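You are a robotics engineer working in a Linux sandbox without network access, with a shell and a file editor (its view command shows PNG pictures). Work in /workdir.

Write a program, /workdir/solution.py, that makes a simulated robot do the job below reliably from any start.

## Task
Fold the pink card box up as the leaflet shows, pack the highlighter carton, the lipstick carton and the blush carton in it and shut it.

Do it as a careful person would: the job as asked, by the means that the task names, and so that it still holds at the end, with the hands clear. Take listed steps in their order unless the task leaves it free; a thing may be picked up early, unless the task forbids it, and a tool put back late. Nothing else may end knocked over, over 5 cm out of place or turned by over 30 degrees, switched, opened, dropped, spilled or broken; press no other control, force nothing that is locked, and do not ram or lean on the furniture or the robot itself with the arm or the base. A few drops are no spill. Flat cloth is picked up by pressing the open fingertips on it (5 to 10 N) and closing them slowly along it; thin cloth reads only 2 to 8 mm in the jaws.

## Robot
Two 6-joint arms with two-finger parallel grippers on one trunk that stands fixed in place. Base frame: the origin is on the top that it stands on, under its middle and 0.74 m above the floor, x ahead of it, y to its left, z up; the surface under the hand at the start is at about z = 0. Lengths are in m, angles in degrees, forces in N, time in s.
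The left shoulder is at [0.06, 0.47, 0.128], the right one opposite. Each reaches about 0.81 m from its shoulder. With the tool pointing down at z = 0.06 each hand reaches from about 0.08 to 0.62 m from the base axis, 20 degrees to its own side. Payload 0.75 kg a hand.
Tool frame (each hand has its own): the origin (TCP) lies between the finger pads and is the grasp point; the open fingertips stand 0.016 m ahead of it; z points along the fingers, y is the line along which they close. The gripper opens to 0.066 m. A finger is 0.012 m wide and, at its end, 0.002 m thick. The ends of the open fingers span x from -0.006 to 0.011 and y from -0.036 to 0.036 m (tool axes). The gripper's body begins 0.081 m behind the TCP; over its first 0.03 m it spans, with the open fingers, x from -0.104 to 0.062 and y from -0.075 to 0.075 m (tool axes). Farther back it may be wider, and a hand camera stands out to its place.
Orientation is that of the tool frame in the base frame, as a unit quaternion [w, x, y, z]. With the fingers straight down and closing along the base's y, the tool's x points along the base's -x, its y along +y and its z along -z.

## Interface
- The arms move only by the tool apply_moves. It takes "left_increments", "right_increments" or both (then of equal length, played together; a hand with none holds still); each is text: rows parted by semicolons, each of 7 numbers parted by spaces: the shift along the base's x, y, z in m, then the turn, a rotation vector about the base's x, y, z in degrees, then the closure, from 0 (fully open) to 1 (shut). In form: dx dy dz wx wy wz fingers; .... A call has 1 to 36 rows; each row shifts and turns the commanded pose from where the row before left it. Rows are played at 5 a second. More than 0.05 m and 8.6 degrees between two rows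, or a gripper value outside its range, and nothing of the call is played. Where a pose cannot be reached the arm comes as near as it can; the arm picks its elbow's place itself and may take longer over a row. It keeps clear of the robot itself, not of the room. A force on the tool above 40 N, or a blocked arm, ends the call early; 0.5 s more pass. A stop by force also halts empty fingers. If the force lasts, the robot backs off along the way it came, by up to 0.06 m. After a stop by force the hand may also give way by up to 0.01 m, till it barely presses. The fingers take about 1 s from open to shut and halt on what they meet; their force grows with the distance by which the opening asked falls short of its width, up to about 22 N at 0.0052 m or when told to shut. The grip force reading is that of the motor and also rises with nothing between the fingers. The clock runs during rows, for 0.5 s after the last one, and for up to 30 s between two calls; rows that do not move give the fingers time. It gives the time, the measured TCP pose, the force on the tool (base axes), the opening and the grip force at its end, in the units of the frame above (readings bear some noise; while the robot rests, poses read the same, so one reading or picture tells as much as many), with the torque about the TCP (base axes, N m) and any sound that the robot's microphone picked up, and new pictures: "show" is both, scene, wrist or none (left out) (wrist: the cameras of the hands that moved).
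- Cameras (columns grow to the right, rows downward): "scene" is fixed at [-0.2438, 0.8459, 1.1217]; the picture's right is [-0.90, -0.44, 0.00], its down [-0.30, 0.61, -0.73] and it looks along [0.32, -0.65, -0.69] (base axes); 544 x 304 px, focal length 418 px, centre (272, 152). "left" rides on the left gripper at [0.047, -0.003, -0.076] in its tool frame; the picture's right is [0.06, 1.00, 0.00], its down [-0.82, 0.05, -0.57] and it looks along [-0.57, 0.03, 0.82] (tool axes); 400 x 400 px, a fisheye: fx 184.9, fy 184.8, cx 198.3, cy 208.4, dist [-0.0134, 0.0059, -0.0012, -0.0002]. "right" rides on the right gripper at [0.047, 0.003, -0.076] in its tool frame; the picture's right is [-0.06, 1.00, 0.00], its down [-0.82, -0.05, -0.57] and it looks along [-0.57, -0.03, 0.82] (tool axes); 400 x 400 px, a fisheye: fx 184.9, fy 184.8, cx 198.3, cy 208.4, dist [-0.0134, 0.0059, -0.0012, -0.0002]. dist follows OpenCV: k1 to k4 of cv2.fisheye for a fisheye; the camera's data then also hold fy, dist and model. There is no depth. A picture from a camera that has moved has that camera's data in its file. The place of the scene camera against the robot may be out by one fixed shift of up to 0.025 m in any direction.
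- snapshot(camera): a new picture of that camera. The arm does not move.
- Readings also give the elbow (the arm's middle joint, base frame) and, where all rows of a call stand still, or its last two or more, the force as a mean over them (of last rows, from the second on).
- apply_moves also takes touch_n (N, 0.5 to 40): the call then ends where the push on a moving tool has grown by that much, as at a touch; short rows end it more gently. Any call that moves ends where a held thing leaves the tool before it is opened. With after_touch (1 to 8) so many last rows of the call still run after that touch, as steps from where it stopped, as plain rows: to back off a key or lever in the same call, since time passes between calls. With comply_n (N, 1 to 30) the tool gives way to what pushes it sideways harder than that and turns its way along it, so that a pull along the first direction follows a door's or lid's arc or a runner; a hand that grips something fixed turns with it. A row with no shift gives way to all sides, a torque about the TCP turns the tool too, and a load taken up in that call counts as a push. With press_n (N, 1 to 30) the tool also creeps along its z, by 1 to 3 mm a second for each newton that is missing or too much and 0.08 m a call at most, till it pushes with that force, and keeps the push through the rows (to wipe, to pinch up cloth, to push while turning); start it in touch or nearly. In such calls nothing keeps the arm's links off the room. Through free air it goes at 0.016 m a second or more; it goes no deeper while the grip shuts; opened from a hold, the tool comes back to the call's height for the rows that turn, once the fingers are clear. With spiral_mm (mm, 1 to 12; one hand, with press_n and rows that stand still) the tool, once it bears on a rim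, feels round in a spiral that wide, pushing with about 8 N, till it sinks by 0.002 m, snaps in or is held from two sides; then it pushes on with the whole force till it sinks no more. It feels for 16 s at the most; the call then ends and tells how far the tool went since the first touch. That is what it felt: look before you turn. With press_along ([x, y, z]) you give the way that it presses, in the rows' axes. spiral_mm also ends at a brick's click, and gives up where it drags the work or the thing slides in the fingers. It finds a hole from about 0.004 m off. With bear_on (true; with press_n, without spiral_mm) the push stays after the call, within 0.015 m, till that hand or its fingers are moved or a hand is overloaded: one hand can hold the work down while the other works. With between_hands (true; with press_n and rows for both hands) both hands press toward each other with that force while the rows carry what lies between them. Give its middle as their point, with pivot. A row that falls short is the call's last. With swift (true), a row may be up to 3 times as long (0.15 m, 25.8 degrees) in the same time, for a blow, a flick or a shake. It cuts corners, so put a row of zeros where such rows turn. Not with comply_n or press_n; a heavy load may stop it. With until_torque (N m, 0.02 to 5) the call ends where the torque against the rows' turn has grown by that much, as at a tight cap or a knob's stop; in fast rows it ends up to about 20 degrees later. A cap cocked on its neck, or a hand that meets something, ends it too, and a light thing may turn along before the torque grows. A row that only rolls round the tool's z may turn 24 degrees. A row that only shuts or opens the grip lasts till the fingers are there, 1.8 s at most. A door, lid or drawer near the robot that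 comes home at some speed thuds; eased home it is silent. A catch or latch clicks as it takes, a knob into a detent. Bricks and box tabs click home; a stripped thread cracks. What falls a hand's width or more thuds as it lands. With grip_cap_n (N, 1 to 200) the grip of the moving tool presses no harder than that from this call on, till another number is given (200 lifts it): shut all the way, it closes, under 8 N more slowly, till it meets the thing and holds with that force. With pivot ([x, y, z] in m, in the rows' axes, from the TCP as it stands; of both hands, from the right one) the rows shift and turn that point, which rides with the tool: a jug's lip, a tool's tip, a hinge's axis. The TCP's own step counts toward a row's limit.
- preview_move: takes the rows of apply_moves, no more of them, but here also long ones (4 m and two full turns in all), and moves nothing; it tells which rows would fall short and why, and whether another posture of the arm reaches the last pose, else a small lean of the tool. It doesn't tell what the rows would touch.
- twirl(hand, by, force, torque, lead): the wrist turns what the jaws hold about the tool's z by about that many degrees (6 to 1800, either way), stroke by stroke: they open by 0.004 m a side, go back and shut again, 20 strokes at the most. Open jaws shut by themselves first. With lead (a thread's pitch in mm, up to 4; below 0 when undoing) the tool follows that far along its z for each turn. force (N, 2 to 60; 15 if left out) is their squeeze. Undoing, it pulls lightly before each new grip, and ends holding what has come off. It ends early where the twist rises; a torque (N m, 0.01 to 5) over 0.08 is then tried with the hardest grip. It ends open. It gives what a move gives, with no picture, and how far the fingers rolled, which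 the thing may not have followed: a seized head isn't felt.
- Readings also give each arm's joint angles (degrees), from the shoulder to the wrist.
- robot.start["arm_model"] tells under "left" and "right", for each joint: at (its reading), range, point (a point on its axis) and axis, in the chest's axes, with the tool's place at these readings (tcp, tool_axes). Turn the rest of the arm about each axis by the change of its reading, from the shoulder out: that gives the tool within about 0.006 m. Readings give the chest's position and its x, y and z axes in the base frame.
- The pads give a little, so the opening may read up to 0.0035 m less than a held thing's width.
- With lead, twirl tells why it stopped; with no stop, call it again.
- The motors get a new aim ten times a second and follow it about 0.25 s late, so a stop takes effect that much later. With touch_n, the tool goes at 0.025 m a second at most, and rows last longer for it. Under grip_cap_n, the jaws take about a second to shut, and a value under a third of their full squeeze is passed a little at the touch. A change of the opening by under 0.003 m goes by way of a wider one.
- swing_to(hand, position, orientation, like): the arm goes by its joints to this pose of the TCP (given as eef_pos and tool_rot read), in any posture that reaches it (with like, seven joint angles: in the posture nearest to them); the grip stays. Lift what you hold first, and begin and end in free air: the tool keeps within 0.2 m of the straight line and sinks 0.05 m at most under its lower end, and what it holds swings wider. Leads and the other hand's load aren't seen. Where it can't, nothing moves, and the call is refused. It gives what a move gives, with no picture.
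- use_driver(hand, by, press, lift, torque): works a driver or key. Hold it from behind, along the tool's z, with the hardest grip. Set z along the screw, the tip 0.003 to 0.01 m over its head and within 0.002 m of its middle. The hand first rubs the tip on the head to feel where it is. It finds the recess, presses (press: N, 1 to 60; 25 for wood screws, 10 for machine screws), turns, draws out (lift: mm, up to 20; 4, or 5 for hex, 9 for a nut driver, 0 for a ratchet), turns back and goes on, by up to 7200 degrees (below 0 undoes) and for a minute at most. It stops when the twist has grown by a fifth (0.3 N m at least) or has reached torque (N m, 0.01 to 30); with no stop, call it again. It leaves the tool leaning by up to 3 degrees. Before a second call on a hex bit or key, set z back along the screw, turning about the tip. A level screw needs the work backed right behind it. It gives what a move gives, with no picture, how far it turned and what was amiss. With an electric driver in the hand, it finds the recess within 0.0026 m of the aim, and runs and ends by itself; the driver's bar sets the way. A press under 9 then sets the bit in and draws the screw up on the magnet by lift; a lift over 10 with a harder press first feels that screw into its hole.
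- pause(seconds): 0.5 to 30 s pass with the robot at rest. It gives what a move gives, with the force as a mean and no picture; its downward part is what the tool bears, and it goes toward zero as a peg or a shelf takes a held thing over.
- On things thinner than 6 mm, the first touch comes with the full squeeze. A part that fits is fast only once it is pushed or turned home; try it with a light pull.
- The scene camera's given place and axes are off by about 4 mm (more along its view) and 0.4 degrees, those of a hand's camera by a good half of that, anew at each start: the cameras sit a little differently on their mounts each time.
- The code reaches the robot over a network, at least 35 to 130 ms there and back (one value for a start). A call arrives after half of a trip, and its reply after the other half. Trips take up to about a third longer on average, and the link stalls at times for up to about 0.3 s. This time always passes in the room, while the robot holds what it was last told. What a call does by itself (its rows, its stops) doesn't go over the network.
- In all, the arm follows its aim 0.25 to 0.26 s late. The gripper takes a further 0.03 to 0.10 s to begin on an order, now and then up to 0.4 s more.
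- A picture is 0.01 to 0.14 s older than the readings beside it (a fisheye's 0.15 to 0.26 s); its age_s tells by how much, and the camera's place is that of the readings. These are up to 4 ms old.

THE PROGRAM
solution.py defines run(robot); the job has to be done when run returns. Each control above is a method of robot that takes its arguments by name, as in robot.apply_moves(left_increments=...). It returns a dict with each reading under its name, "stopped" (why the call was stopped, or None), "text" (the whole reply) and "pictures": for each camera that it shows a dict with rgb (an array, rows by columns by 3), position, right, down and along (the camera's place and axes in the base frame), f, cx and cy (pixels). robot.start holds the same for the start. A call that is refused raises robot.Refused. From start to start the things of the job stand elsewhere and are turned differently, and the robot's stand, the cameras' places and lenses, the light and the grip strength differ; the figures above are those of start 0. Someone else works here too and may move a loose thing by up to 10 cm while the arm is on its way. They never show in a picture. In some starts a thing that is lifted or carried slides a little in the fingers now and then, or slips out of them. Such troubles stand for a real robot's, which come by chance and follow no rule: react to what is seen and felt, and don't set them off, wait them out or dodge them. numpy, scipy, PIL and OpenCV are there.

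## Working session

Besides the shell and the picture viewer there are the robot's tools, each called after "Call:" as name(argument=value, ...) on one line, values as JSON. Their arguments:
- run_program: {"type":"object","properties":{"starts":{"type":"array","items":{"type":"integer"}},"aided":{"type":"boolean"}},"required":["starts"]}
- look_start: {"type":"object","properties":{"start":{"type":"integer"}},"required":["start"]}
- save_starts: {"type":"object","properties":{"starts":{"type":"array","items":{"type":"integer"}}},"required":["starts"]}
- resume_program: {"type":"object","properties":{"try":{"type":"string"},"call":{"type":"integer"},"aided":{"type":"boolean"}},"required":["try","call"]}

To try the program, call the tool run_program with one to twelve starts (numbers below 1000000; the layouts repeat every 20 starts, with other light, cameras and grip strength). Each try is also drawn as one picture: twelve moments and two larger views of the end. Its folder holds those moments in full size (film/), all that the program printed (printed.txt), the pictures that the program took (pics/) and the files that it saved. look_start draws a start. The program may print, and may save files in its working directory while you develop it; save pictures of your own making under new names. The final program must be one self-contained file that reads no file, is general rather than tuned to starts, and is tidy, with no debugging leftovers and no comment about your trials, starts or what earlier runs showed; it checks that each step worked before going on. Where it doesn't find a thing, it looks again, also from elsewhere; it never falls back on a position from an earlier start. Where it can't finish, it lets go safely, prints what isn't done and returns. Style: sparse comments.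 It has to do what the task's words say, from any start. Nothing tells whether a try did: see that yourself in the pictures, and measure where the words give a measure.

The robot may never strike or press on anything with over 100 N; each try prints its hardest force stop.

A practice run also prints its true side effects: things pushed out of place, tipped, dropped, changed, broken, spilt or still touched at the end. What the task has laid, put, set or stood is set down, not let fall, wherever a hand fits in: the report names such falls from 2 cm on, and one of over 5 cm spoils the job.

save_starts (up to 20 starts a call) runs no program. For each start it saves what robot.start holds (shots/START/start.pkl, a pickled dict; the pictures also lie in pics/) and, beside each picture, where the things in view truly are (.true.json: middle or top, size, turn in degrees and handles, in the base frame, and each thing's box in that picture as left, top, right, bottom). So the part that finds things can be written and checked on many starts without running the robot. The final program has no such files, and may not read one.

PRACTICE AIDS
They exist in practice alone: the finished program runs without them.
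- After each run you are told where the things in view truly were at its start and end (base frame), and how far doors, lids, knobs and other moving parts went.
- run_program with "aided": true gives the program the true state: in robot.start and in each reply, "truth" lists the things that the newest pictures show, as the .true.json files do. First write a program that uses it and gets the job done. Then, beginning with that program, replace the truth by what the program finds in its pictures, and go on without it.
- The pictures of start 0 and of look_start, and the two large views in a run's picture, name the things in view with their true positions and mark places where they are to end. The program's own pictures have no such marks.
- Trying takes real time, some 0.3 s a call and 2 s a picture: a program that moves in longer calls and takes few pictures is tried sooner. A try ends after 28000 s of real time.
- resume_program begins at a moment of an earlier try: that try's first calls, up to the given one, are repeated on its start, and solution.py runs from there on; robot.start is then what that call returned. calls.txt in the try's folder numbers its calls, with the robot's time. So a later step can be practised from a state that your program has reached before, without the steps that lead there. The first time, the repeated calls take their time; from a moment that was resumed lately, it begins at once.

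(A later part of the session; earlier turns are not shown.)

```bash
cd /workdir && ls && cat mk && wc -l src/* exp/ops.py
```

```text
exp
mk
pics
pr
runs
shots
solution.py
src
start0
tools
v
#!/usr/bin/env python3
import sys,glob,pickle,numpy as np
a=sys.argv[1:]; st='None'
if ':' in a[0]:
    run,n=a.pop(0).split(':'); L=pickle.load(open(sorted(glob.glob(f'runs/{run}*'))[-1]+'/log.pkl','rb')); e=[e for e in L if e['n']==int(n)][-1]
    e['T']={k:{f:t[f] for f in('now','said','centre','yaw','tilt') if f in t} for k,t in (e.get('T') or {t['name'].replace('pink card box ',''):t for x in L if x['n']<=int(n) for t in x.get('truth',[])}).items()}
    np.set_printoptions(precision=9); st=repr({k:e[k] for k in('n','box','state','T')}).replace('array(','np.array(')
open('solution.py','w').write(''.join(open(f).read() for f in ['src/kin.py','src/arm.py','src/box.py','src/dev.py']+[f'exp/{x}.py' for x in a])+'\nSTATE='+st+'\n')
   97 src/arm.py
   88 src/base0.py
   87 src/base1.py
   49 src/box.py
   78 src/dev.py
  118 src/kin.py
  194 src/see.py
  169 exp/ops.py
  880 total
```

```bash
cd /workdir && cat src/kin.py src/arm.py
```

```text
import math
from collections import namedtuple
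from functools import cached_property

import cv2
import numpy as np
from scipy.ndimage import gaussian_filter, gaussian_filter1d, map_coordinates
from scipy.optimize import least_squares
from scipy.spatial.transform import Rotation

# Lengths are in mm and angles in degrees throughout.
HANDS = ("left", "right")
SIGN = {"left": 1.0, "right": -1.0}
OTHER = {"left": "right", "right": "left"}
X, Y, Z = np.eye(3)


def cos(a):
    return math.cos(math.radians(a))


def sin(a):
    return math.sin(math.radians(a))


def rx(a):
    c, s = cos(a), sin(a)
    return np.array([[1, 0, 0], [0, c, -s], [0, s, c]])


def ry(a):
    c, s = cos(a), sin(a)
    return np.array([[c, 0, s], [0, 1, 0], [-s, 0, c]])


def rz(a):
    c, s = cos(a), sin(a)
    return np.array([[c, -s, 0], [s, c, 0], [0, 0, 1]])


def rot(w):
    return cv2.Rodrigues(np.radians(np.asarray(w, float)))[0]


def rotvec(R):
    return Rotation.from_matrix(R).as_rotvec(degrees=True)


def vec(*v):
    return np.array(v, float)


def norm(v):
    return np.linalg.norm(v, axis=-1)


def unit(v):
    v = np.asarray(v, float)
    return v / (norm(v)[..., None] + 1e-12)


def bearing(v):
    return math.degrees(math.atan2(v[1], v[0]))


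def wrap(a, period=360):
    return (a + period / 2) % period - period / 2


# ---------------------------------------------------------------- arms

LINK = np.array([[0, 0, 1.0], [0, 1, 0], [-1, 0, 0]])
UPPER, FORE, HAND = vec(59.55, 0, 300), 300.0, 199.7
LIMITS = np.array([[-175, 175], [-104, 70], [14, 178], [-175, 175], [-105, 126], [-175, 175.0]])
SLACK = vec(0.18, 0.58, 0.48, 0.18, 0.18, 0.2)
SAG = vec(0, 0.4, 0.35, 0, 0.05, 0)
STROKE = 66.0


def shoulder(hand):
    return vec(60, 470 * SIGN[hand], 128)


def fk(hand, q):
    s = -SIGN[hand]
    upper = rz(s * q[0]) @ ry(q[1])
    fore = upper @ ry(q[2] - 90)
    tool = fore @ rx(s * q[3]) @ ry(q[4]) @ rx(s * q[5])
    return shoulder(hand) + upper @ UPPER + fore[:, 0] * FORE + tool[:, 0] * HAND, tool @ LINK


def ik(hand, p, R, near=None):
    s = -SIGN[hand]
    w = p - HAND * R[:, 2] - shoulder(hand)
    a, d = norm(UPPER), norm(w)
    if d > a + FORE - 0.1:
        return None
    turn = math.degrees(math.atan2(w[1], w[0]))
    rise = math.degrees(math.atan2(w[2], math.hypot(w[0], w[1])) + math.acos((a * a + d * d - FORE**2) / (2 * a * d)))
    fore = rise - 180 + math.degrees(math.acos((a * a + FORE**2 - d * d) / (2 * a * FORE)))
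    lean = math.degrees(math.atan2(UPPER[2], UPPER[0])) - rise
    M = (rz(turn) @ ry(-fore)).T @ R @ LINK.T
    first, last = math.atan2(M[1, 0], -M[2, 0]), math.atan2(M[0, 1], M[0, 2])
    bend = math.acos(min(1.0, M[0, 0]))
    q = vec(s * turn, lean, 90 - fore - lean, s * math.degrees(first), math.degrees(bend), s * math.degrees(last))
    if near is not None and abs(wrap(q[3] - near[3])) > 90:
        q[3:] = wrap(q[3] + 180), -q[4], wrap(q[5] + 180)
    return q


def in_reach(q):
    return q is not None and bool(np.all(q > LIMITS[:, 0]) and np.all(q < LIMITS[:, 1]))


def read_pose(reply, hand):
    w, x, y, z = reply[hand + "_tool_rot"]
    return 1000 * np.array(reply[hand + "_eef_pos"]), Rotation.from_quat([x, y, z, w]).as_matrix()



TIP = vec(4, 0, 15.5)
DOWN = np.diag([-1.0, 1, -1])
GIVE = vec(0.8, 0.18, 0.16, 0.85, 0.35, 2.0) / 1000
Way = namedtuple("Way", "at R gap finger push step", defaults=(None, None, None, 0, (0, 0, 0), None))


class Trouble(Exception):
    pass


def aim(toward, tilt, camera):
    """Tool axes for a hand that leans toward one bearing and has its camera on another."""
    return rot(tilt * vec(-sin(toward), cos(toward), 0)) @ rz(camera - 180) @ DOWN


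def fingertip(gap, finger):
    return TIP + finger * gap / 2 * Y


class Arm:
    """Turns wanted fingertip poses into rows, allowing for joint offsets, friction and softness."""

    def __init__(self, hand, reply):
        self.hand = hand
        self.errors, self.sag = np.zeros(12), SAG.copy()
        self.gap = STROKE
        self.sync(reply)

    def sync(self, reply):
        self.read(reply)
        self.command, self.adrift = fk(self.hand, self.q - self.droop(self.q)), True
        self.goal = self.aimed = self.q
        self.lean, self.push = np.zeros(6), np.zeros(3)

    def read(self, reply):
        self.q = ik(self.hand, *read_pose(reply, self.hand), np.delete(reply[self.hand + "_joint angles"], 2))
        self.opening = 1000 * reply[self.hand + "_opening"]
        self.force = np.array(reply[self.hand + "_contact_force"])

    def learn(self, gain):
        if norm(self.force) < 8 and not norm(self.push):
            self.sag += gain * np.clip(self.q - self.goal, -0.6, 0.6)

    def droop(self, q):
        stretch = (ry(q[1]) @ UPPER)[0] + FORE * sin(q[1] + q[2])
        return self.sag + vec(0, 0.003 * (stretch - 300), 0, 0, 0, 0)

    def pose(self, q):
        return fk(self.hand, q + self.errors[:6])

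    def tip(self, finger=0, q=None):
        p, R = self.pose(self.q if q is None else q)
        return p + R @ fingertip(self.gap, finger)

    def joints(self, at, R, point):
        q = ik(self.hand, at - R @ point, R)
        if q is None or not in_reach(q - self.errors[:6]):
            raise Trouble(f"the {self.hand} hand cannot reach {np.round(at)}")
        return q - self.errors[:6]

    def stance(self, at, R):
        """Tilt vector and camera bearing, the latter unwound so that the wrist never passes its stop."""
        axis = np.cross(-Z, R[:, 2])
        tilt = unit(axis) * math.degrees(math.atan2(norm(axis), -R[2, 2]))
        home = bearing(shoulder(self.hand) - at + HAND * R[:, 2])
        return vec(*tilt[:2], home + wrap(bearing(rot(-tilt) @ R[:, 0]) - home))

    def plan(self, ways, step):
        q, gap, push, rows = self.goal, self.gap, self.push, []
        for way in ways:
            p0, R0 = self.pose(q)
            at0, gap0, push0 = p0 + R0 @ fingertip(gap, way.finger), gap, push
            shift = np.zeros(3) if way.at is None else way.at - at0
            stance = self.stance(at0, R0)
            turn = np.zeros(3) if way.R is None else self.stance(at0 + shift, way.R) - stance
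            widen = 0 if way.gap is None else way.gap - gap0
            n = math.ceil(max(1, norm(shift) / (way.step or step), norm(turn) / 6.5, abs(widen) / 9, norm(way.push - push0) / 4))
            for k in np.arange(1, n + 1) / n:
                gap, push = gap0 + k * widen, push0 + k * (way.push - push0)
                point = fingertip(gap, way.finger)
                *tilt, camera = stance + k * turn
                q = self.joints(at0 + k * shift, rot((*tilt, 0)) @ aim(0, 0, camera), point)
                rows.append((q, gap, push, point))
        return rows

    def row(self, q, gap, push, point):
        aimed = q.copy()
        if norm(push):
            tips = np.array([p + R @ point for p, R in (self.pose(q + d) for d in 0.01 * np.eye(7, 6))])
            aimed += GIVE * ((tips[:6] - tips[6]) @ push) / math.radians(0.01)
        self.lean = np.clip(self.lean + 3 * (aimed - self.aimed), -SLACK, SLACK)
        self.goal, self.aimed, self.gap, self.push = q, aimed, gap, push
        (p0, R0), self.command = self.command, fk(self.hand, aimed - self.droop(q) + self.lean)
        p, R = self.command
        return " ".join(f"{v:.6f}" for v in (*(p - p0) / 1000, *rotvec(R @ R0.T), np.clip(1 - gap / STROKE, 0, 1)))
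```

```bash
cd /workdir && cat src/box.py src/see.py src/dev.py
```

```text
# ---------------------------------------------------------------- the box
# Box frame: x runs from the middle of the base toward the lid, y to the left.

CARD = 2.5
Panel = namedtuple("Panel", "parent hinge out outline")


def mirrored(*half):
    return [*half, *((x, -y) for x, y in reversed(half))]


def blank():
    panels = {
        "base": Panel(None, (0, 0), 0, mirrored((-65.5, 91), (65.5, 91))),
        "front wall": Panel("base", (-65.5, 0), 180, mirrored((-117.8, 91), (-65.5, 91))),
        "wall top": Panel("front wall", (-117.8, 0), 180, mirrored((-124.1, 88.5), (-117.8, 91))),
        "inner wall": Panel("wall top", (-124.1, 0), 180, mirrored((-174.8, 86), (-124.1, 88.5))),
        "back wall": Panel("base", (65.5, 0), 0, mirrored((65.5, 91), (118.3, 91))),
        "lid": Panel("back wall", (118.3, 0), 0, mirrored((118.3, 87.2), (240.7, 87.2))),
        "flap": Panel("lid", (240.7, 0), 0, mirrored((240.7, 83), (285.8, 71))),
    }
    wing = ((123.7, 87.2), (127.2, 97.9), (134.6, 108.2), (150, 120), (173.4, 132.4), (218.4, 132.4), (235.7, 87.2))
    ear = ((62.8, 93.6), (62.8, 142.2), (102.2, 142.2), (122.3, 132.1), (122.3, 93.6))
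    for hand, s in SIGN.items():
        side = [(-62.8, 91 * s), (-62.8, 144 * s), (62.8, 144 * s), (62.8, 91 * s)]
        panels[hand + " side"] = Panel("base", (0, 91 * s), 90 * s, side)
        panels[hand + " wing"] = Panel("lid", (0, 87.2 * s), 90 * s, [(x, y * s) for x, y in wing])
        for end, e in (("back", 1), ("front", -1)):
            panels[f"{hand} {end} ear"] = Panel(hand + " side", (62.8 * e, 0), 90 - 90 * e, [(x * e, y * s) for x, y in ear])
    return panels


PANELS = blank()


def heading(a):
    return vec(cos(a), sin(a), 0)


def frames(angles):
    """Turn and shift that carry each panel from the flat blank to its folded place."""
    placed = {}
    for name, panel in PANELS.items():
        R0, p0 = placed.get(panel.parent, (np.eye(3), np.zeros(3)))
        R, hinge = R0 @ rot(angles.get(name, 0) * heading(panel.out - 90)), vec(*panel.hinge, CARD / 2)
        placed[name] = R, p0 + (R0 - R) @ hinge
    return placed


# ---------------------------------------------------------------- pictures


class Shot:
    """One picture of a hand's camera, with the posture that it was taken in."""

    def __init__(self, arm, reply):
        picture = reply["pictures"][arm.hand]
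        p, R = read_pose(reply, arm.hand)
        self.arm, self.q = arm, arm.q
        self.seat = R.T @ (1000 * np.array(picture["position"]) - p)
        self.axes = R.T @ np.column_stack([picture[k] for k in ("right", "down", "along")])
        self.focal, self.centre = vec(picture["f"], picture["fy"]), vec(picture["cx"], picture["cy"])
        self.lens = [*picture["dist"][::-1], 1]
        raw = np.asarray(picture["rgb"], float)
        self.rgb = gaussian_filter(raw, (0.7, 0.7, 0)) + 4
        r, g, b = self.rgb.transpose(2, 0, 1)
        light = self.rgb.max(2)
        self.level = np.percentile(light, 85)
        self.lit = light > 0.33 * self.level
        self.tint, self.pink = np.log(r * b / g**2), (r + b - 2 * g) / self.level
        self.rough = gaussian_filter(abs(raw - self.rgb + 4).mean(2), 0.8) > 0.045 * self.level

    def camera(self, errors=None):
        errors = self.arm.errors if errors is None else errors
        p, R = fk(self.arm.hand, self.q + errors[:6])
        return p + R @ (self.seat + errors[6:9]), R @ rot(errors[9:]) @ self.axes

    def project(self, points, camera=None):
        eye, axes = camera or self.camera()
        d = (points - eye) @ axes
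        across = np.hypot(d[..., 0], d[..., 1]) + 1e-9
        angle = np.arctan2(across, d[..., 2])
        return self.centre + self.focal * d[..., :2] * (angle * np.polyval(self.lens, angle**2) / across)[..., None]

    def on_plane(self, pixels, z):
        eye, axes = self.camera()
        d = (pixels - self.centre) / self.focal
        angle = norm(d) / np.polyval(self.lens, norm(d) ** 2)
        rays = np.column_stack([unit(d) * np.sin(angle)[:, None], np.cos(angle)]) @ axes.T
        return eye + rays * ((z - eye[2]) / np.minimum(rays[:, 2], -0.05))[:, None]

    @cached_property
    def card(self):
        """+1 where pink card shows, -1 where something else does, 0 where it is too dark to tell."""
        plain = np.percentile(self.tint[self.lit], 15)
        return np.where(self.tint > plain + 0.27, 1.0, -1.0) * self.lit


def sample(image, pixels, order=1):
    return map_coordinates(image, [pixels[..., 1], pixels[..., 0]], order=order)


def to_base(points, pose):
    x, y, yaw, z, roll, pitch = (*pose, 0, 0, 0)[:6]
    return points @ (rz(yaw) @ ry(pitch) @ rx(roll)).T + vec(x, y, z)


def rim(outline, spacing=5):
    corners = np.array(outline, float)
    corners = corners if cv2.contourArea(np.float32(corners), True) > 0 else corners[::-1]
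    sides = [np.linspace(a, b, math.ceil(norm(b - a) / spacing), False) for a, b in zip(corners, np.roll(corners, -1, 0))]
    return np.insert(np.vstack(sides), 2, CARD / 2, 1)


RIMS = {name: rim(panel.outline) for name, panel in PANELS.items()}


def faces(eye, pose, angles):
    """The rim of each panel's face that is turned toward the eye, in the base frame."""
    rims = []
    for name, (R, p) in frames(angles).items():
        points = RIMS[name] @ R.T + p
        a, b = to_base(np.array([points[0], points[0] + R[:, 2]]), pose)
        rims.append(to_base(points + np.tanh((eye - a) @ (b - a) / 10) * CARD / 2 * R[:, 2], pose))
    return rims


def silhouette(shot, pose, angles, zoom=1):
    camera = shot.camera()
    mask = np.zeros(zoom * np.array(shot.lit.shape), np.uint8)
    for points in faces(camera[0], pose, angles):
        cv2.fillPoly(mask, [np.int32(16 * zoom * np.clip(shot.project(points, camera), -400, 800))], 1, shift=4)
    return mask


def agreement(shot, pose, angles):
    return shot.card[silhouette(shot, pose, angles, 2)[::2, ::2] > 0].sum()


def edge_points(eye, pose, angles, part=0.5):
    return np.vstack([r + part * (np.roll(r, -1, 0) - r) for r in faces(eye, pose, angles)])


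def match_edges(shot, pose, angles, reach):
    """For the model's outline: which points have a card edge nearby, where it is, its normal, and the share found."""
    camera = shot.camera()
    at, ahead = (shot.project(edge_points(camera[0], pose, angles, part), camera) for part in (0.5, 0.6))
    normal = unit(ahead - at)[:, ::-1] * (1, -1)
    mask = silhouette(shot, pose, angles, 2)
    cover = [sum(sample(mask, 2 * (at + side * d * normal), 0) for d in (1, 3, 5)) for side in (1, -1)]
    normal[cover[0] > 0] *= -1
    steps = np.arange(-reach - 3, reach + 3.1, 0.5)
    lines = at[:, None] + steps[:, None] * normal[:, None]
    card = sample(shot.card, lines, 0)
    fall = -gaussian_filter1d(sample(shot.pink, lines), 1.5, order=1, mode="nearest")
    before, here, after = fall[:, 5:-7], fall[:, 6:-6], fall[:, 7:-5]
    edge = (here >= before) & (here > after) & (here > 0.012) & (card[:, :-12] > 0) & (card[:, 12:] < 0)
    best = np.arange(len(at)), np.where(edge, here / (1 + abs(steps[6:-6]) / reach), 0).argmax(1)
    offset = steps[6:-6][best[1]] + 0.25 * (before - after)[best] / ((before - 2 * here + after)[best] - 1e-9)
    outer = (np.minimum(*cover) == 0) & (np.maximum(*cover) == 3)
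    visible = outer & (card[:, len(steps) // 2 - 6 : len(steps) // 2 + 7 : 6] != 0).all(1)
    found = outer & edge.any(1)
    return found, (at + offset[:, None] * normal)[found], normal[found], (found & visible).sum() / max(visible.sum(), 40)


def refine(shot, pose, angles, free=(), reaches=(8, 4, 2.5)):
    """Fits the pose and the free hinges to the card's edges; also gives the share of the outline that was found."""
    n = len(pose)
    x = vec(*pose, *(angles.get(name, 0) for name in free))
    leeway = vec(*(20, 20, 8, 20, 5, 5)[:n], *[4] * len(free))
    camera = shot.camera()

    def split(x):
        return x[:n], {**angles, **dict(zip(free, x[n:]))}

    for reach in reaches:
        found, seen, normal, _ = match_edges(shot, *split(x), reach)

        def misfit(y):
            pixels = shot.project(edge_points(camera[0], *split(y))[found], camera)
            return np.r_[((pixels - seen) * normal).sum(1), (y - x) / leeway]

        x = least_squares(misfit, x, loss="cauchy", f_scale=reach / 5, x_scale=leeway, max_nfev=6).x
    return *split(x), match_edges(shot, *split(x), 2)[3]


def spread(angles):
    points = []
    for name, (R, p) in frames(angles).items():
        middle = RIMS[name].mean(0)
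        points.append((middle + 0.85 * (RIMS[name][::7] - middle)) @ R.T + p)
    return np.vstack(points)


def search(shot, around, angles, shift, turn):
    """The best few poses on a grid, by how much of the model falls on card."""
    points, card = spread(angles), gaussian_filter(shot.card, 2.5)
    grid = np.mgrid[-shift : shift + 1 : 8, -shift : shift + 1 : 8, :1].reshape(3, -1).T
    ranked = []
    for yaw in around[2] + np.arange(-turn, turn + 1, 4):
        scores = sample(card, shot.project(to_base(points, (*around[:2], yaw)) + grid[:, None]), 0).mean(1)
        ranked.append((scores.max(), *(around[:2] + grid[scores.argmax(), :2]), wrap(yaw)))
    peaks = [r for i, r in enumerate(ranked) if r == max(ranked[max(0, i - 2) : i + 3])]
    return [vec(*r[1:]) for r in sorted(peaks, reverse=True)[:4]]


def find_blank(shot, around=None):
    """Pose of the flat blank as an uncalibrated camera sees it, and the share of its outline that was found."""
    if around is None:
        rows, columns = np.nonzero(cv2.erode(np.uint8(shot.card > 0), np.ones((21, 21))))
        if not len(rows):
            return None, 0
        middle = np.median(shot.on_plane(np.column_stack([columns, rows]), 0), 0)
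        guesses = search(shot, middle, {}, 120, 180)
    else:
        guesses = search(shot, around, {}, 56, 12)[:1]
    fits = [refine(shot, (*guess, 0, 0, 0), {}, reaches=(14, 10, 6, 4, 2.5))[::2] for guess in guesses]
    return max(fits, key=lambda fit: fit[1])


def calibrate(arms, sightings):
    """Fits each arm's joint offsets and camera mount, and the blank's pose, to pictures of the flat blank."""
    matches = []
    for shot, pose in sightings:
        found, seen, normal, _ = match_edges(shot, pose, {}, 2)
        matches.append((shot, edge_points(1e3 * Z, (0, 0, 0), {})[found], seen, normal))
    leeway = np.tile((1.5, 1, 1, 3, 2, 3, 3, 3, 3, 0.25, 0.25, 0.25), 2)

    def misses(x):
        errors = dict(zip(HANDS, x[:24].reshape(2, 12)))
        return [
            ((shot.project(to_base(points, x[24:]), shot.camera(errors[shot.arm.hand])) - seen) * normal).sum(1)
            for shot, points, seen, normal in matches
        ]

    x = np.r_[np.zeros(24), sightings[-1][1][:3]]
    for scale in (5, 0.5):
        x = least_squares(lambda x: np.concatenate([*misses(x), 0.5 * x[:24] / leeway]), x, loss="soft_l1", f_scale=scale).x
    for hand, errors in zip(HANDS, x[:24].reshape(2, 12)):
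        arms[hand].errors = errors
    return x[24:], [np.median(abs(miss)) for miss in misses(x)]



import pickle,copy
np.set_printoptions(precision=1, suppress=True, linewidth=200)
CAL={2:dict(left=[0.12,0.02,-0.09,-0.08,-0.09,-3.9,-0.6,2.55,0.28,0.2,-0.08,-0.03],right=[-0.72,0.11,-0.06,1.5,0.61,2.23,0.69,-1.07,0.71,-0.06,-0.1,0.03],box=(192.1,-33.4,-8.12))}
class Rig:
    def __init__(s,robot,cal):
        s.robot=robot; s.r=robot.start; s.arm={h:Arm(h,s.r) for h in HANDS}; s.log=[]; s.n=0; s.box=vec(*cal['box']); s.last=''; s.T={}; s.fake=type(robot).__name__=='Fake'
        for h in HANDS: s.arm[h].offset=vec(*cal[h][:6]); s.arm[h].mount=vec(*cal[h][6:]); s.arm[h].gap=min(66,s.arm[h].opening)
    def P(s,p): return rz(s.box[2])@np.array(p,float)+vec(s.box[0],s.box[1],0)
    def B(s,p): return rz(-s.box[2])@(p-vec(s.box[0],s.box[1],0))
    def anchor(s,*hs):
        for h in hs:
            a=s.arm[h]; p,R=a.command
            if not a.adrift: continue
            s.r=s.robot.swing_to(hand=h,position=list(p/1000),orientation=list(np.roll(Rotation.from_matrix(R).as_quat(),1))); s.n+=1
            a.adrift=False; a.read(s.r); s.note('swing',[h])
    def play(s,tag='',step=30,rest=0,free=False,**kw):
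        Rb=rz(s.box[2])
        P={h:s.arm[h].plan([w._replace(at=None if w.at is None else s.P(w.at),R=None if w.R is None else Rb@w.R,push=Rb@np.array(w.push,float)) for w in kw.pop(h)],step) for h in HANDS if h in kw}
        n=max(map(len,P.values()))+rest; show=kw.pop('show',None)
        for a in range(0,n,36):
            k=dict(kw)
            for h in P: k[h+'_increments']=';'.join(s.arm[h].row(*P[h][min(i,len(P[h])-1)]) for i in range(a,min(n,a+36)))
            if show and a+36>=n: k['show']=show
            s.r=s.robot.apply_moves(**k); s.n+=1
            for h in HANDS: s.arm[h].read(s.r)
            s.note(tag,list(P),{h:P[h][min(a+35,len(P[h])-1)][3] for h in P})
            if s.r['stopped']:
                for h in HANDS: s.arm[h].sync(s.r)
                if 'held thing' not in s.r['stopped']: raise Trouble('stopped')
        if free:
            for h in P: s.arm[h].learn(0.3 if free is True else free)
        return s.r
    def go(s,h,*ways,tag='',**kw): return s.play(tag,**{h:ways},**kw)
    def note(s,tag,hs,pt={}):
        r=s.r; s.log.append(dict(r,tag=tag,n=s.n,q={h:s.arm[h].q for h in HANDS},qgoal={h:s.arm[h].goal for h in HANDS},lean={h:s.arm[h].lean for h in HANDS},cmd={h:s.arm[h].command for h in HANDS},box=s.box,moved=hs,T=copy.deepcopy(s.T),state={h:copy.deepcopy(vars(s.arm[h])) for h in HANDS}))
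        msg='#%d %s'%(s.n,tag)
        for h in hs:
            a=s.arm[h]; w=pt.get(h,TIP); t=[p+R@w for p,R in (a.pose(a.q),a.pose(a.goal))]
            msg+=' |%s%s e%s F%s'%(h[0],s.B(t[0]) if t[0][2]<8 else s.B(t[0]).round().astype(int),rz(-s.box[2])@(t[0]-t[1]),(rz(-s.box[2])@r.get(h+'_mean force',r[h+'_contact_force'])).round().astype(int))
            if abs(a.opening-a.gap)>1.2: msg+=' o%.1f'%a.opening
        extra=[l for l in r['text'].split('\n') if not l.startswith(('left_','right_','chest','time','left joints','right joints','taken','stops so'))]
        print(' '.join(msg.split()).replace('[ ','['),extra or '',s.truth(r))
    def truth(s,r):
        o=[]
        for t in r.get('truth',[]):
            nm=t['name'].replace('pink card box ',''); old=s.T.get(nm); s.T[nm]=t
            if nm=='pink card box' or 'carton' in nm:
                if not old or norm(np.array(old['said'][0])-t['centre'])>0.0015 or old['said'][1]!=(t['yaw'],t['tilt']):
                    o.insert(0,'%s(%s %d/%d)'%(nm[:4],' '.join('%d'%round(v*1000) for v in t['centre']),wrap(t['yaw']+90),t['tilt'])); t['said']=(t['centre'],(t['yaw'],t['tilt']))
                else: t['said']=old['said']
            elif 'now' in t:
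                t['said']=old['said'] if old else 0
                if abs(t['now']-t['said'])>1: o.append('%s=%.0f'%(''.join(w[0] for w in nm.split()),t['now'])); t['said']=t['now']
        return ' '.join(o)
    def ang(s,name): return s.T.get(name,{}).get('now',0)
    def locate(s,snap=True):
        if snap: s.snap('scene')
        now={t['name'].replace('pink card box ',''):1000*np.array(t['centre']) for t in s.r.get('truth',[]) if 'centre' in t}
        if s.fake or 'pink card box' not in now: return
        c=now['pink card box']; yaw=wrap(s.T['pink card box']['yaw']+90); num=0; den=1/0.3**2
        for n,b in (('lid',0),('lid flap',0),('inner wall',0),('back wall',0),('front wall',0),('wall top',0),('left side',90),('right side',90)):
            if n in now:
                d=(now[n]-c)[:2]; w=(norm(d)/0.5/57.3)**2; num+=w*wrap(math.degrees(math.atan2(d[1],d[0]))-b-yaw,180); den+=w
        s.box=vec(c[0],c[1],yaw+num/den); print('box',s.box)
    def snap(s,cam,tag=''):
        r=s.robot.snapshot(camera=cam); s.n+=1; s.r={**s.r,**r}; s.note('snap '+cam+tag,[]); s.r={**s.r,'pictures':{}}; return r
    def save(s): pickle.dump(s.log,open('log.pkl','wb'))
def run(robot):
    rig=Rig(robot,CAL[2])
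    if STATE:
        rig.n,rig.box,rig.T=STATE['n'],STATE['box'],STATE['T']
        for h in HANDS: vars(rig.arm[h]).update(STATE['state'][h]); rig.arm[h].read(rig.r)
    rig.note('start',HANDS)
    try: main(rig)
    except Trouble as e: print('TROUBLE',e)
    finally: rig.save(); print('t=%.0f'%rig.r['time']+'\n'*2500)
```

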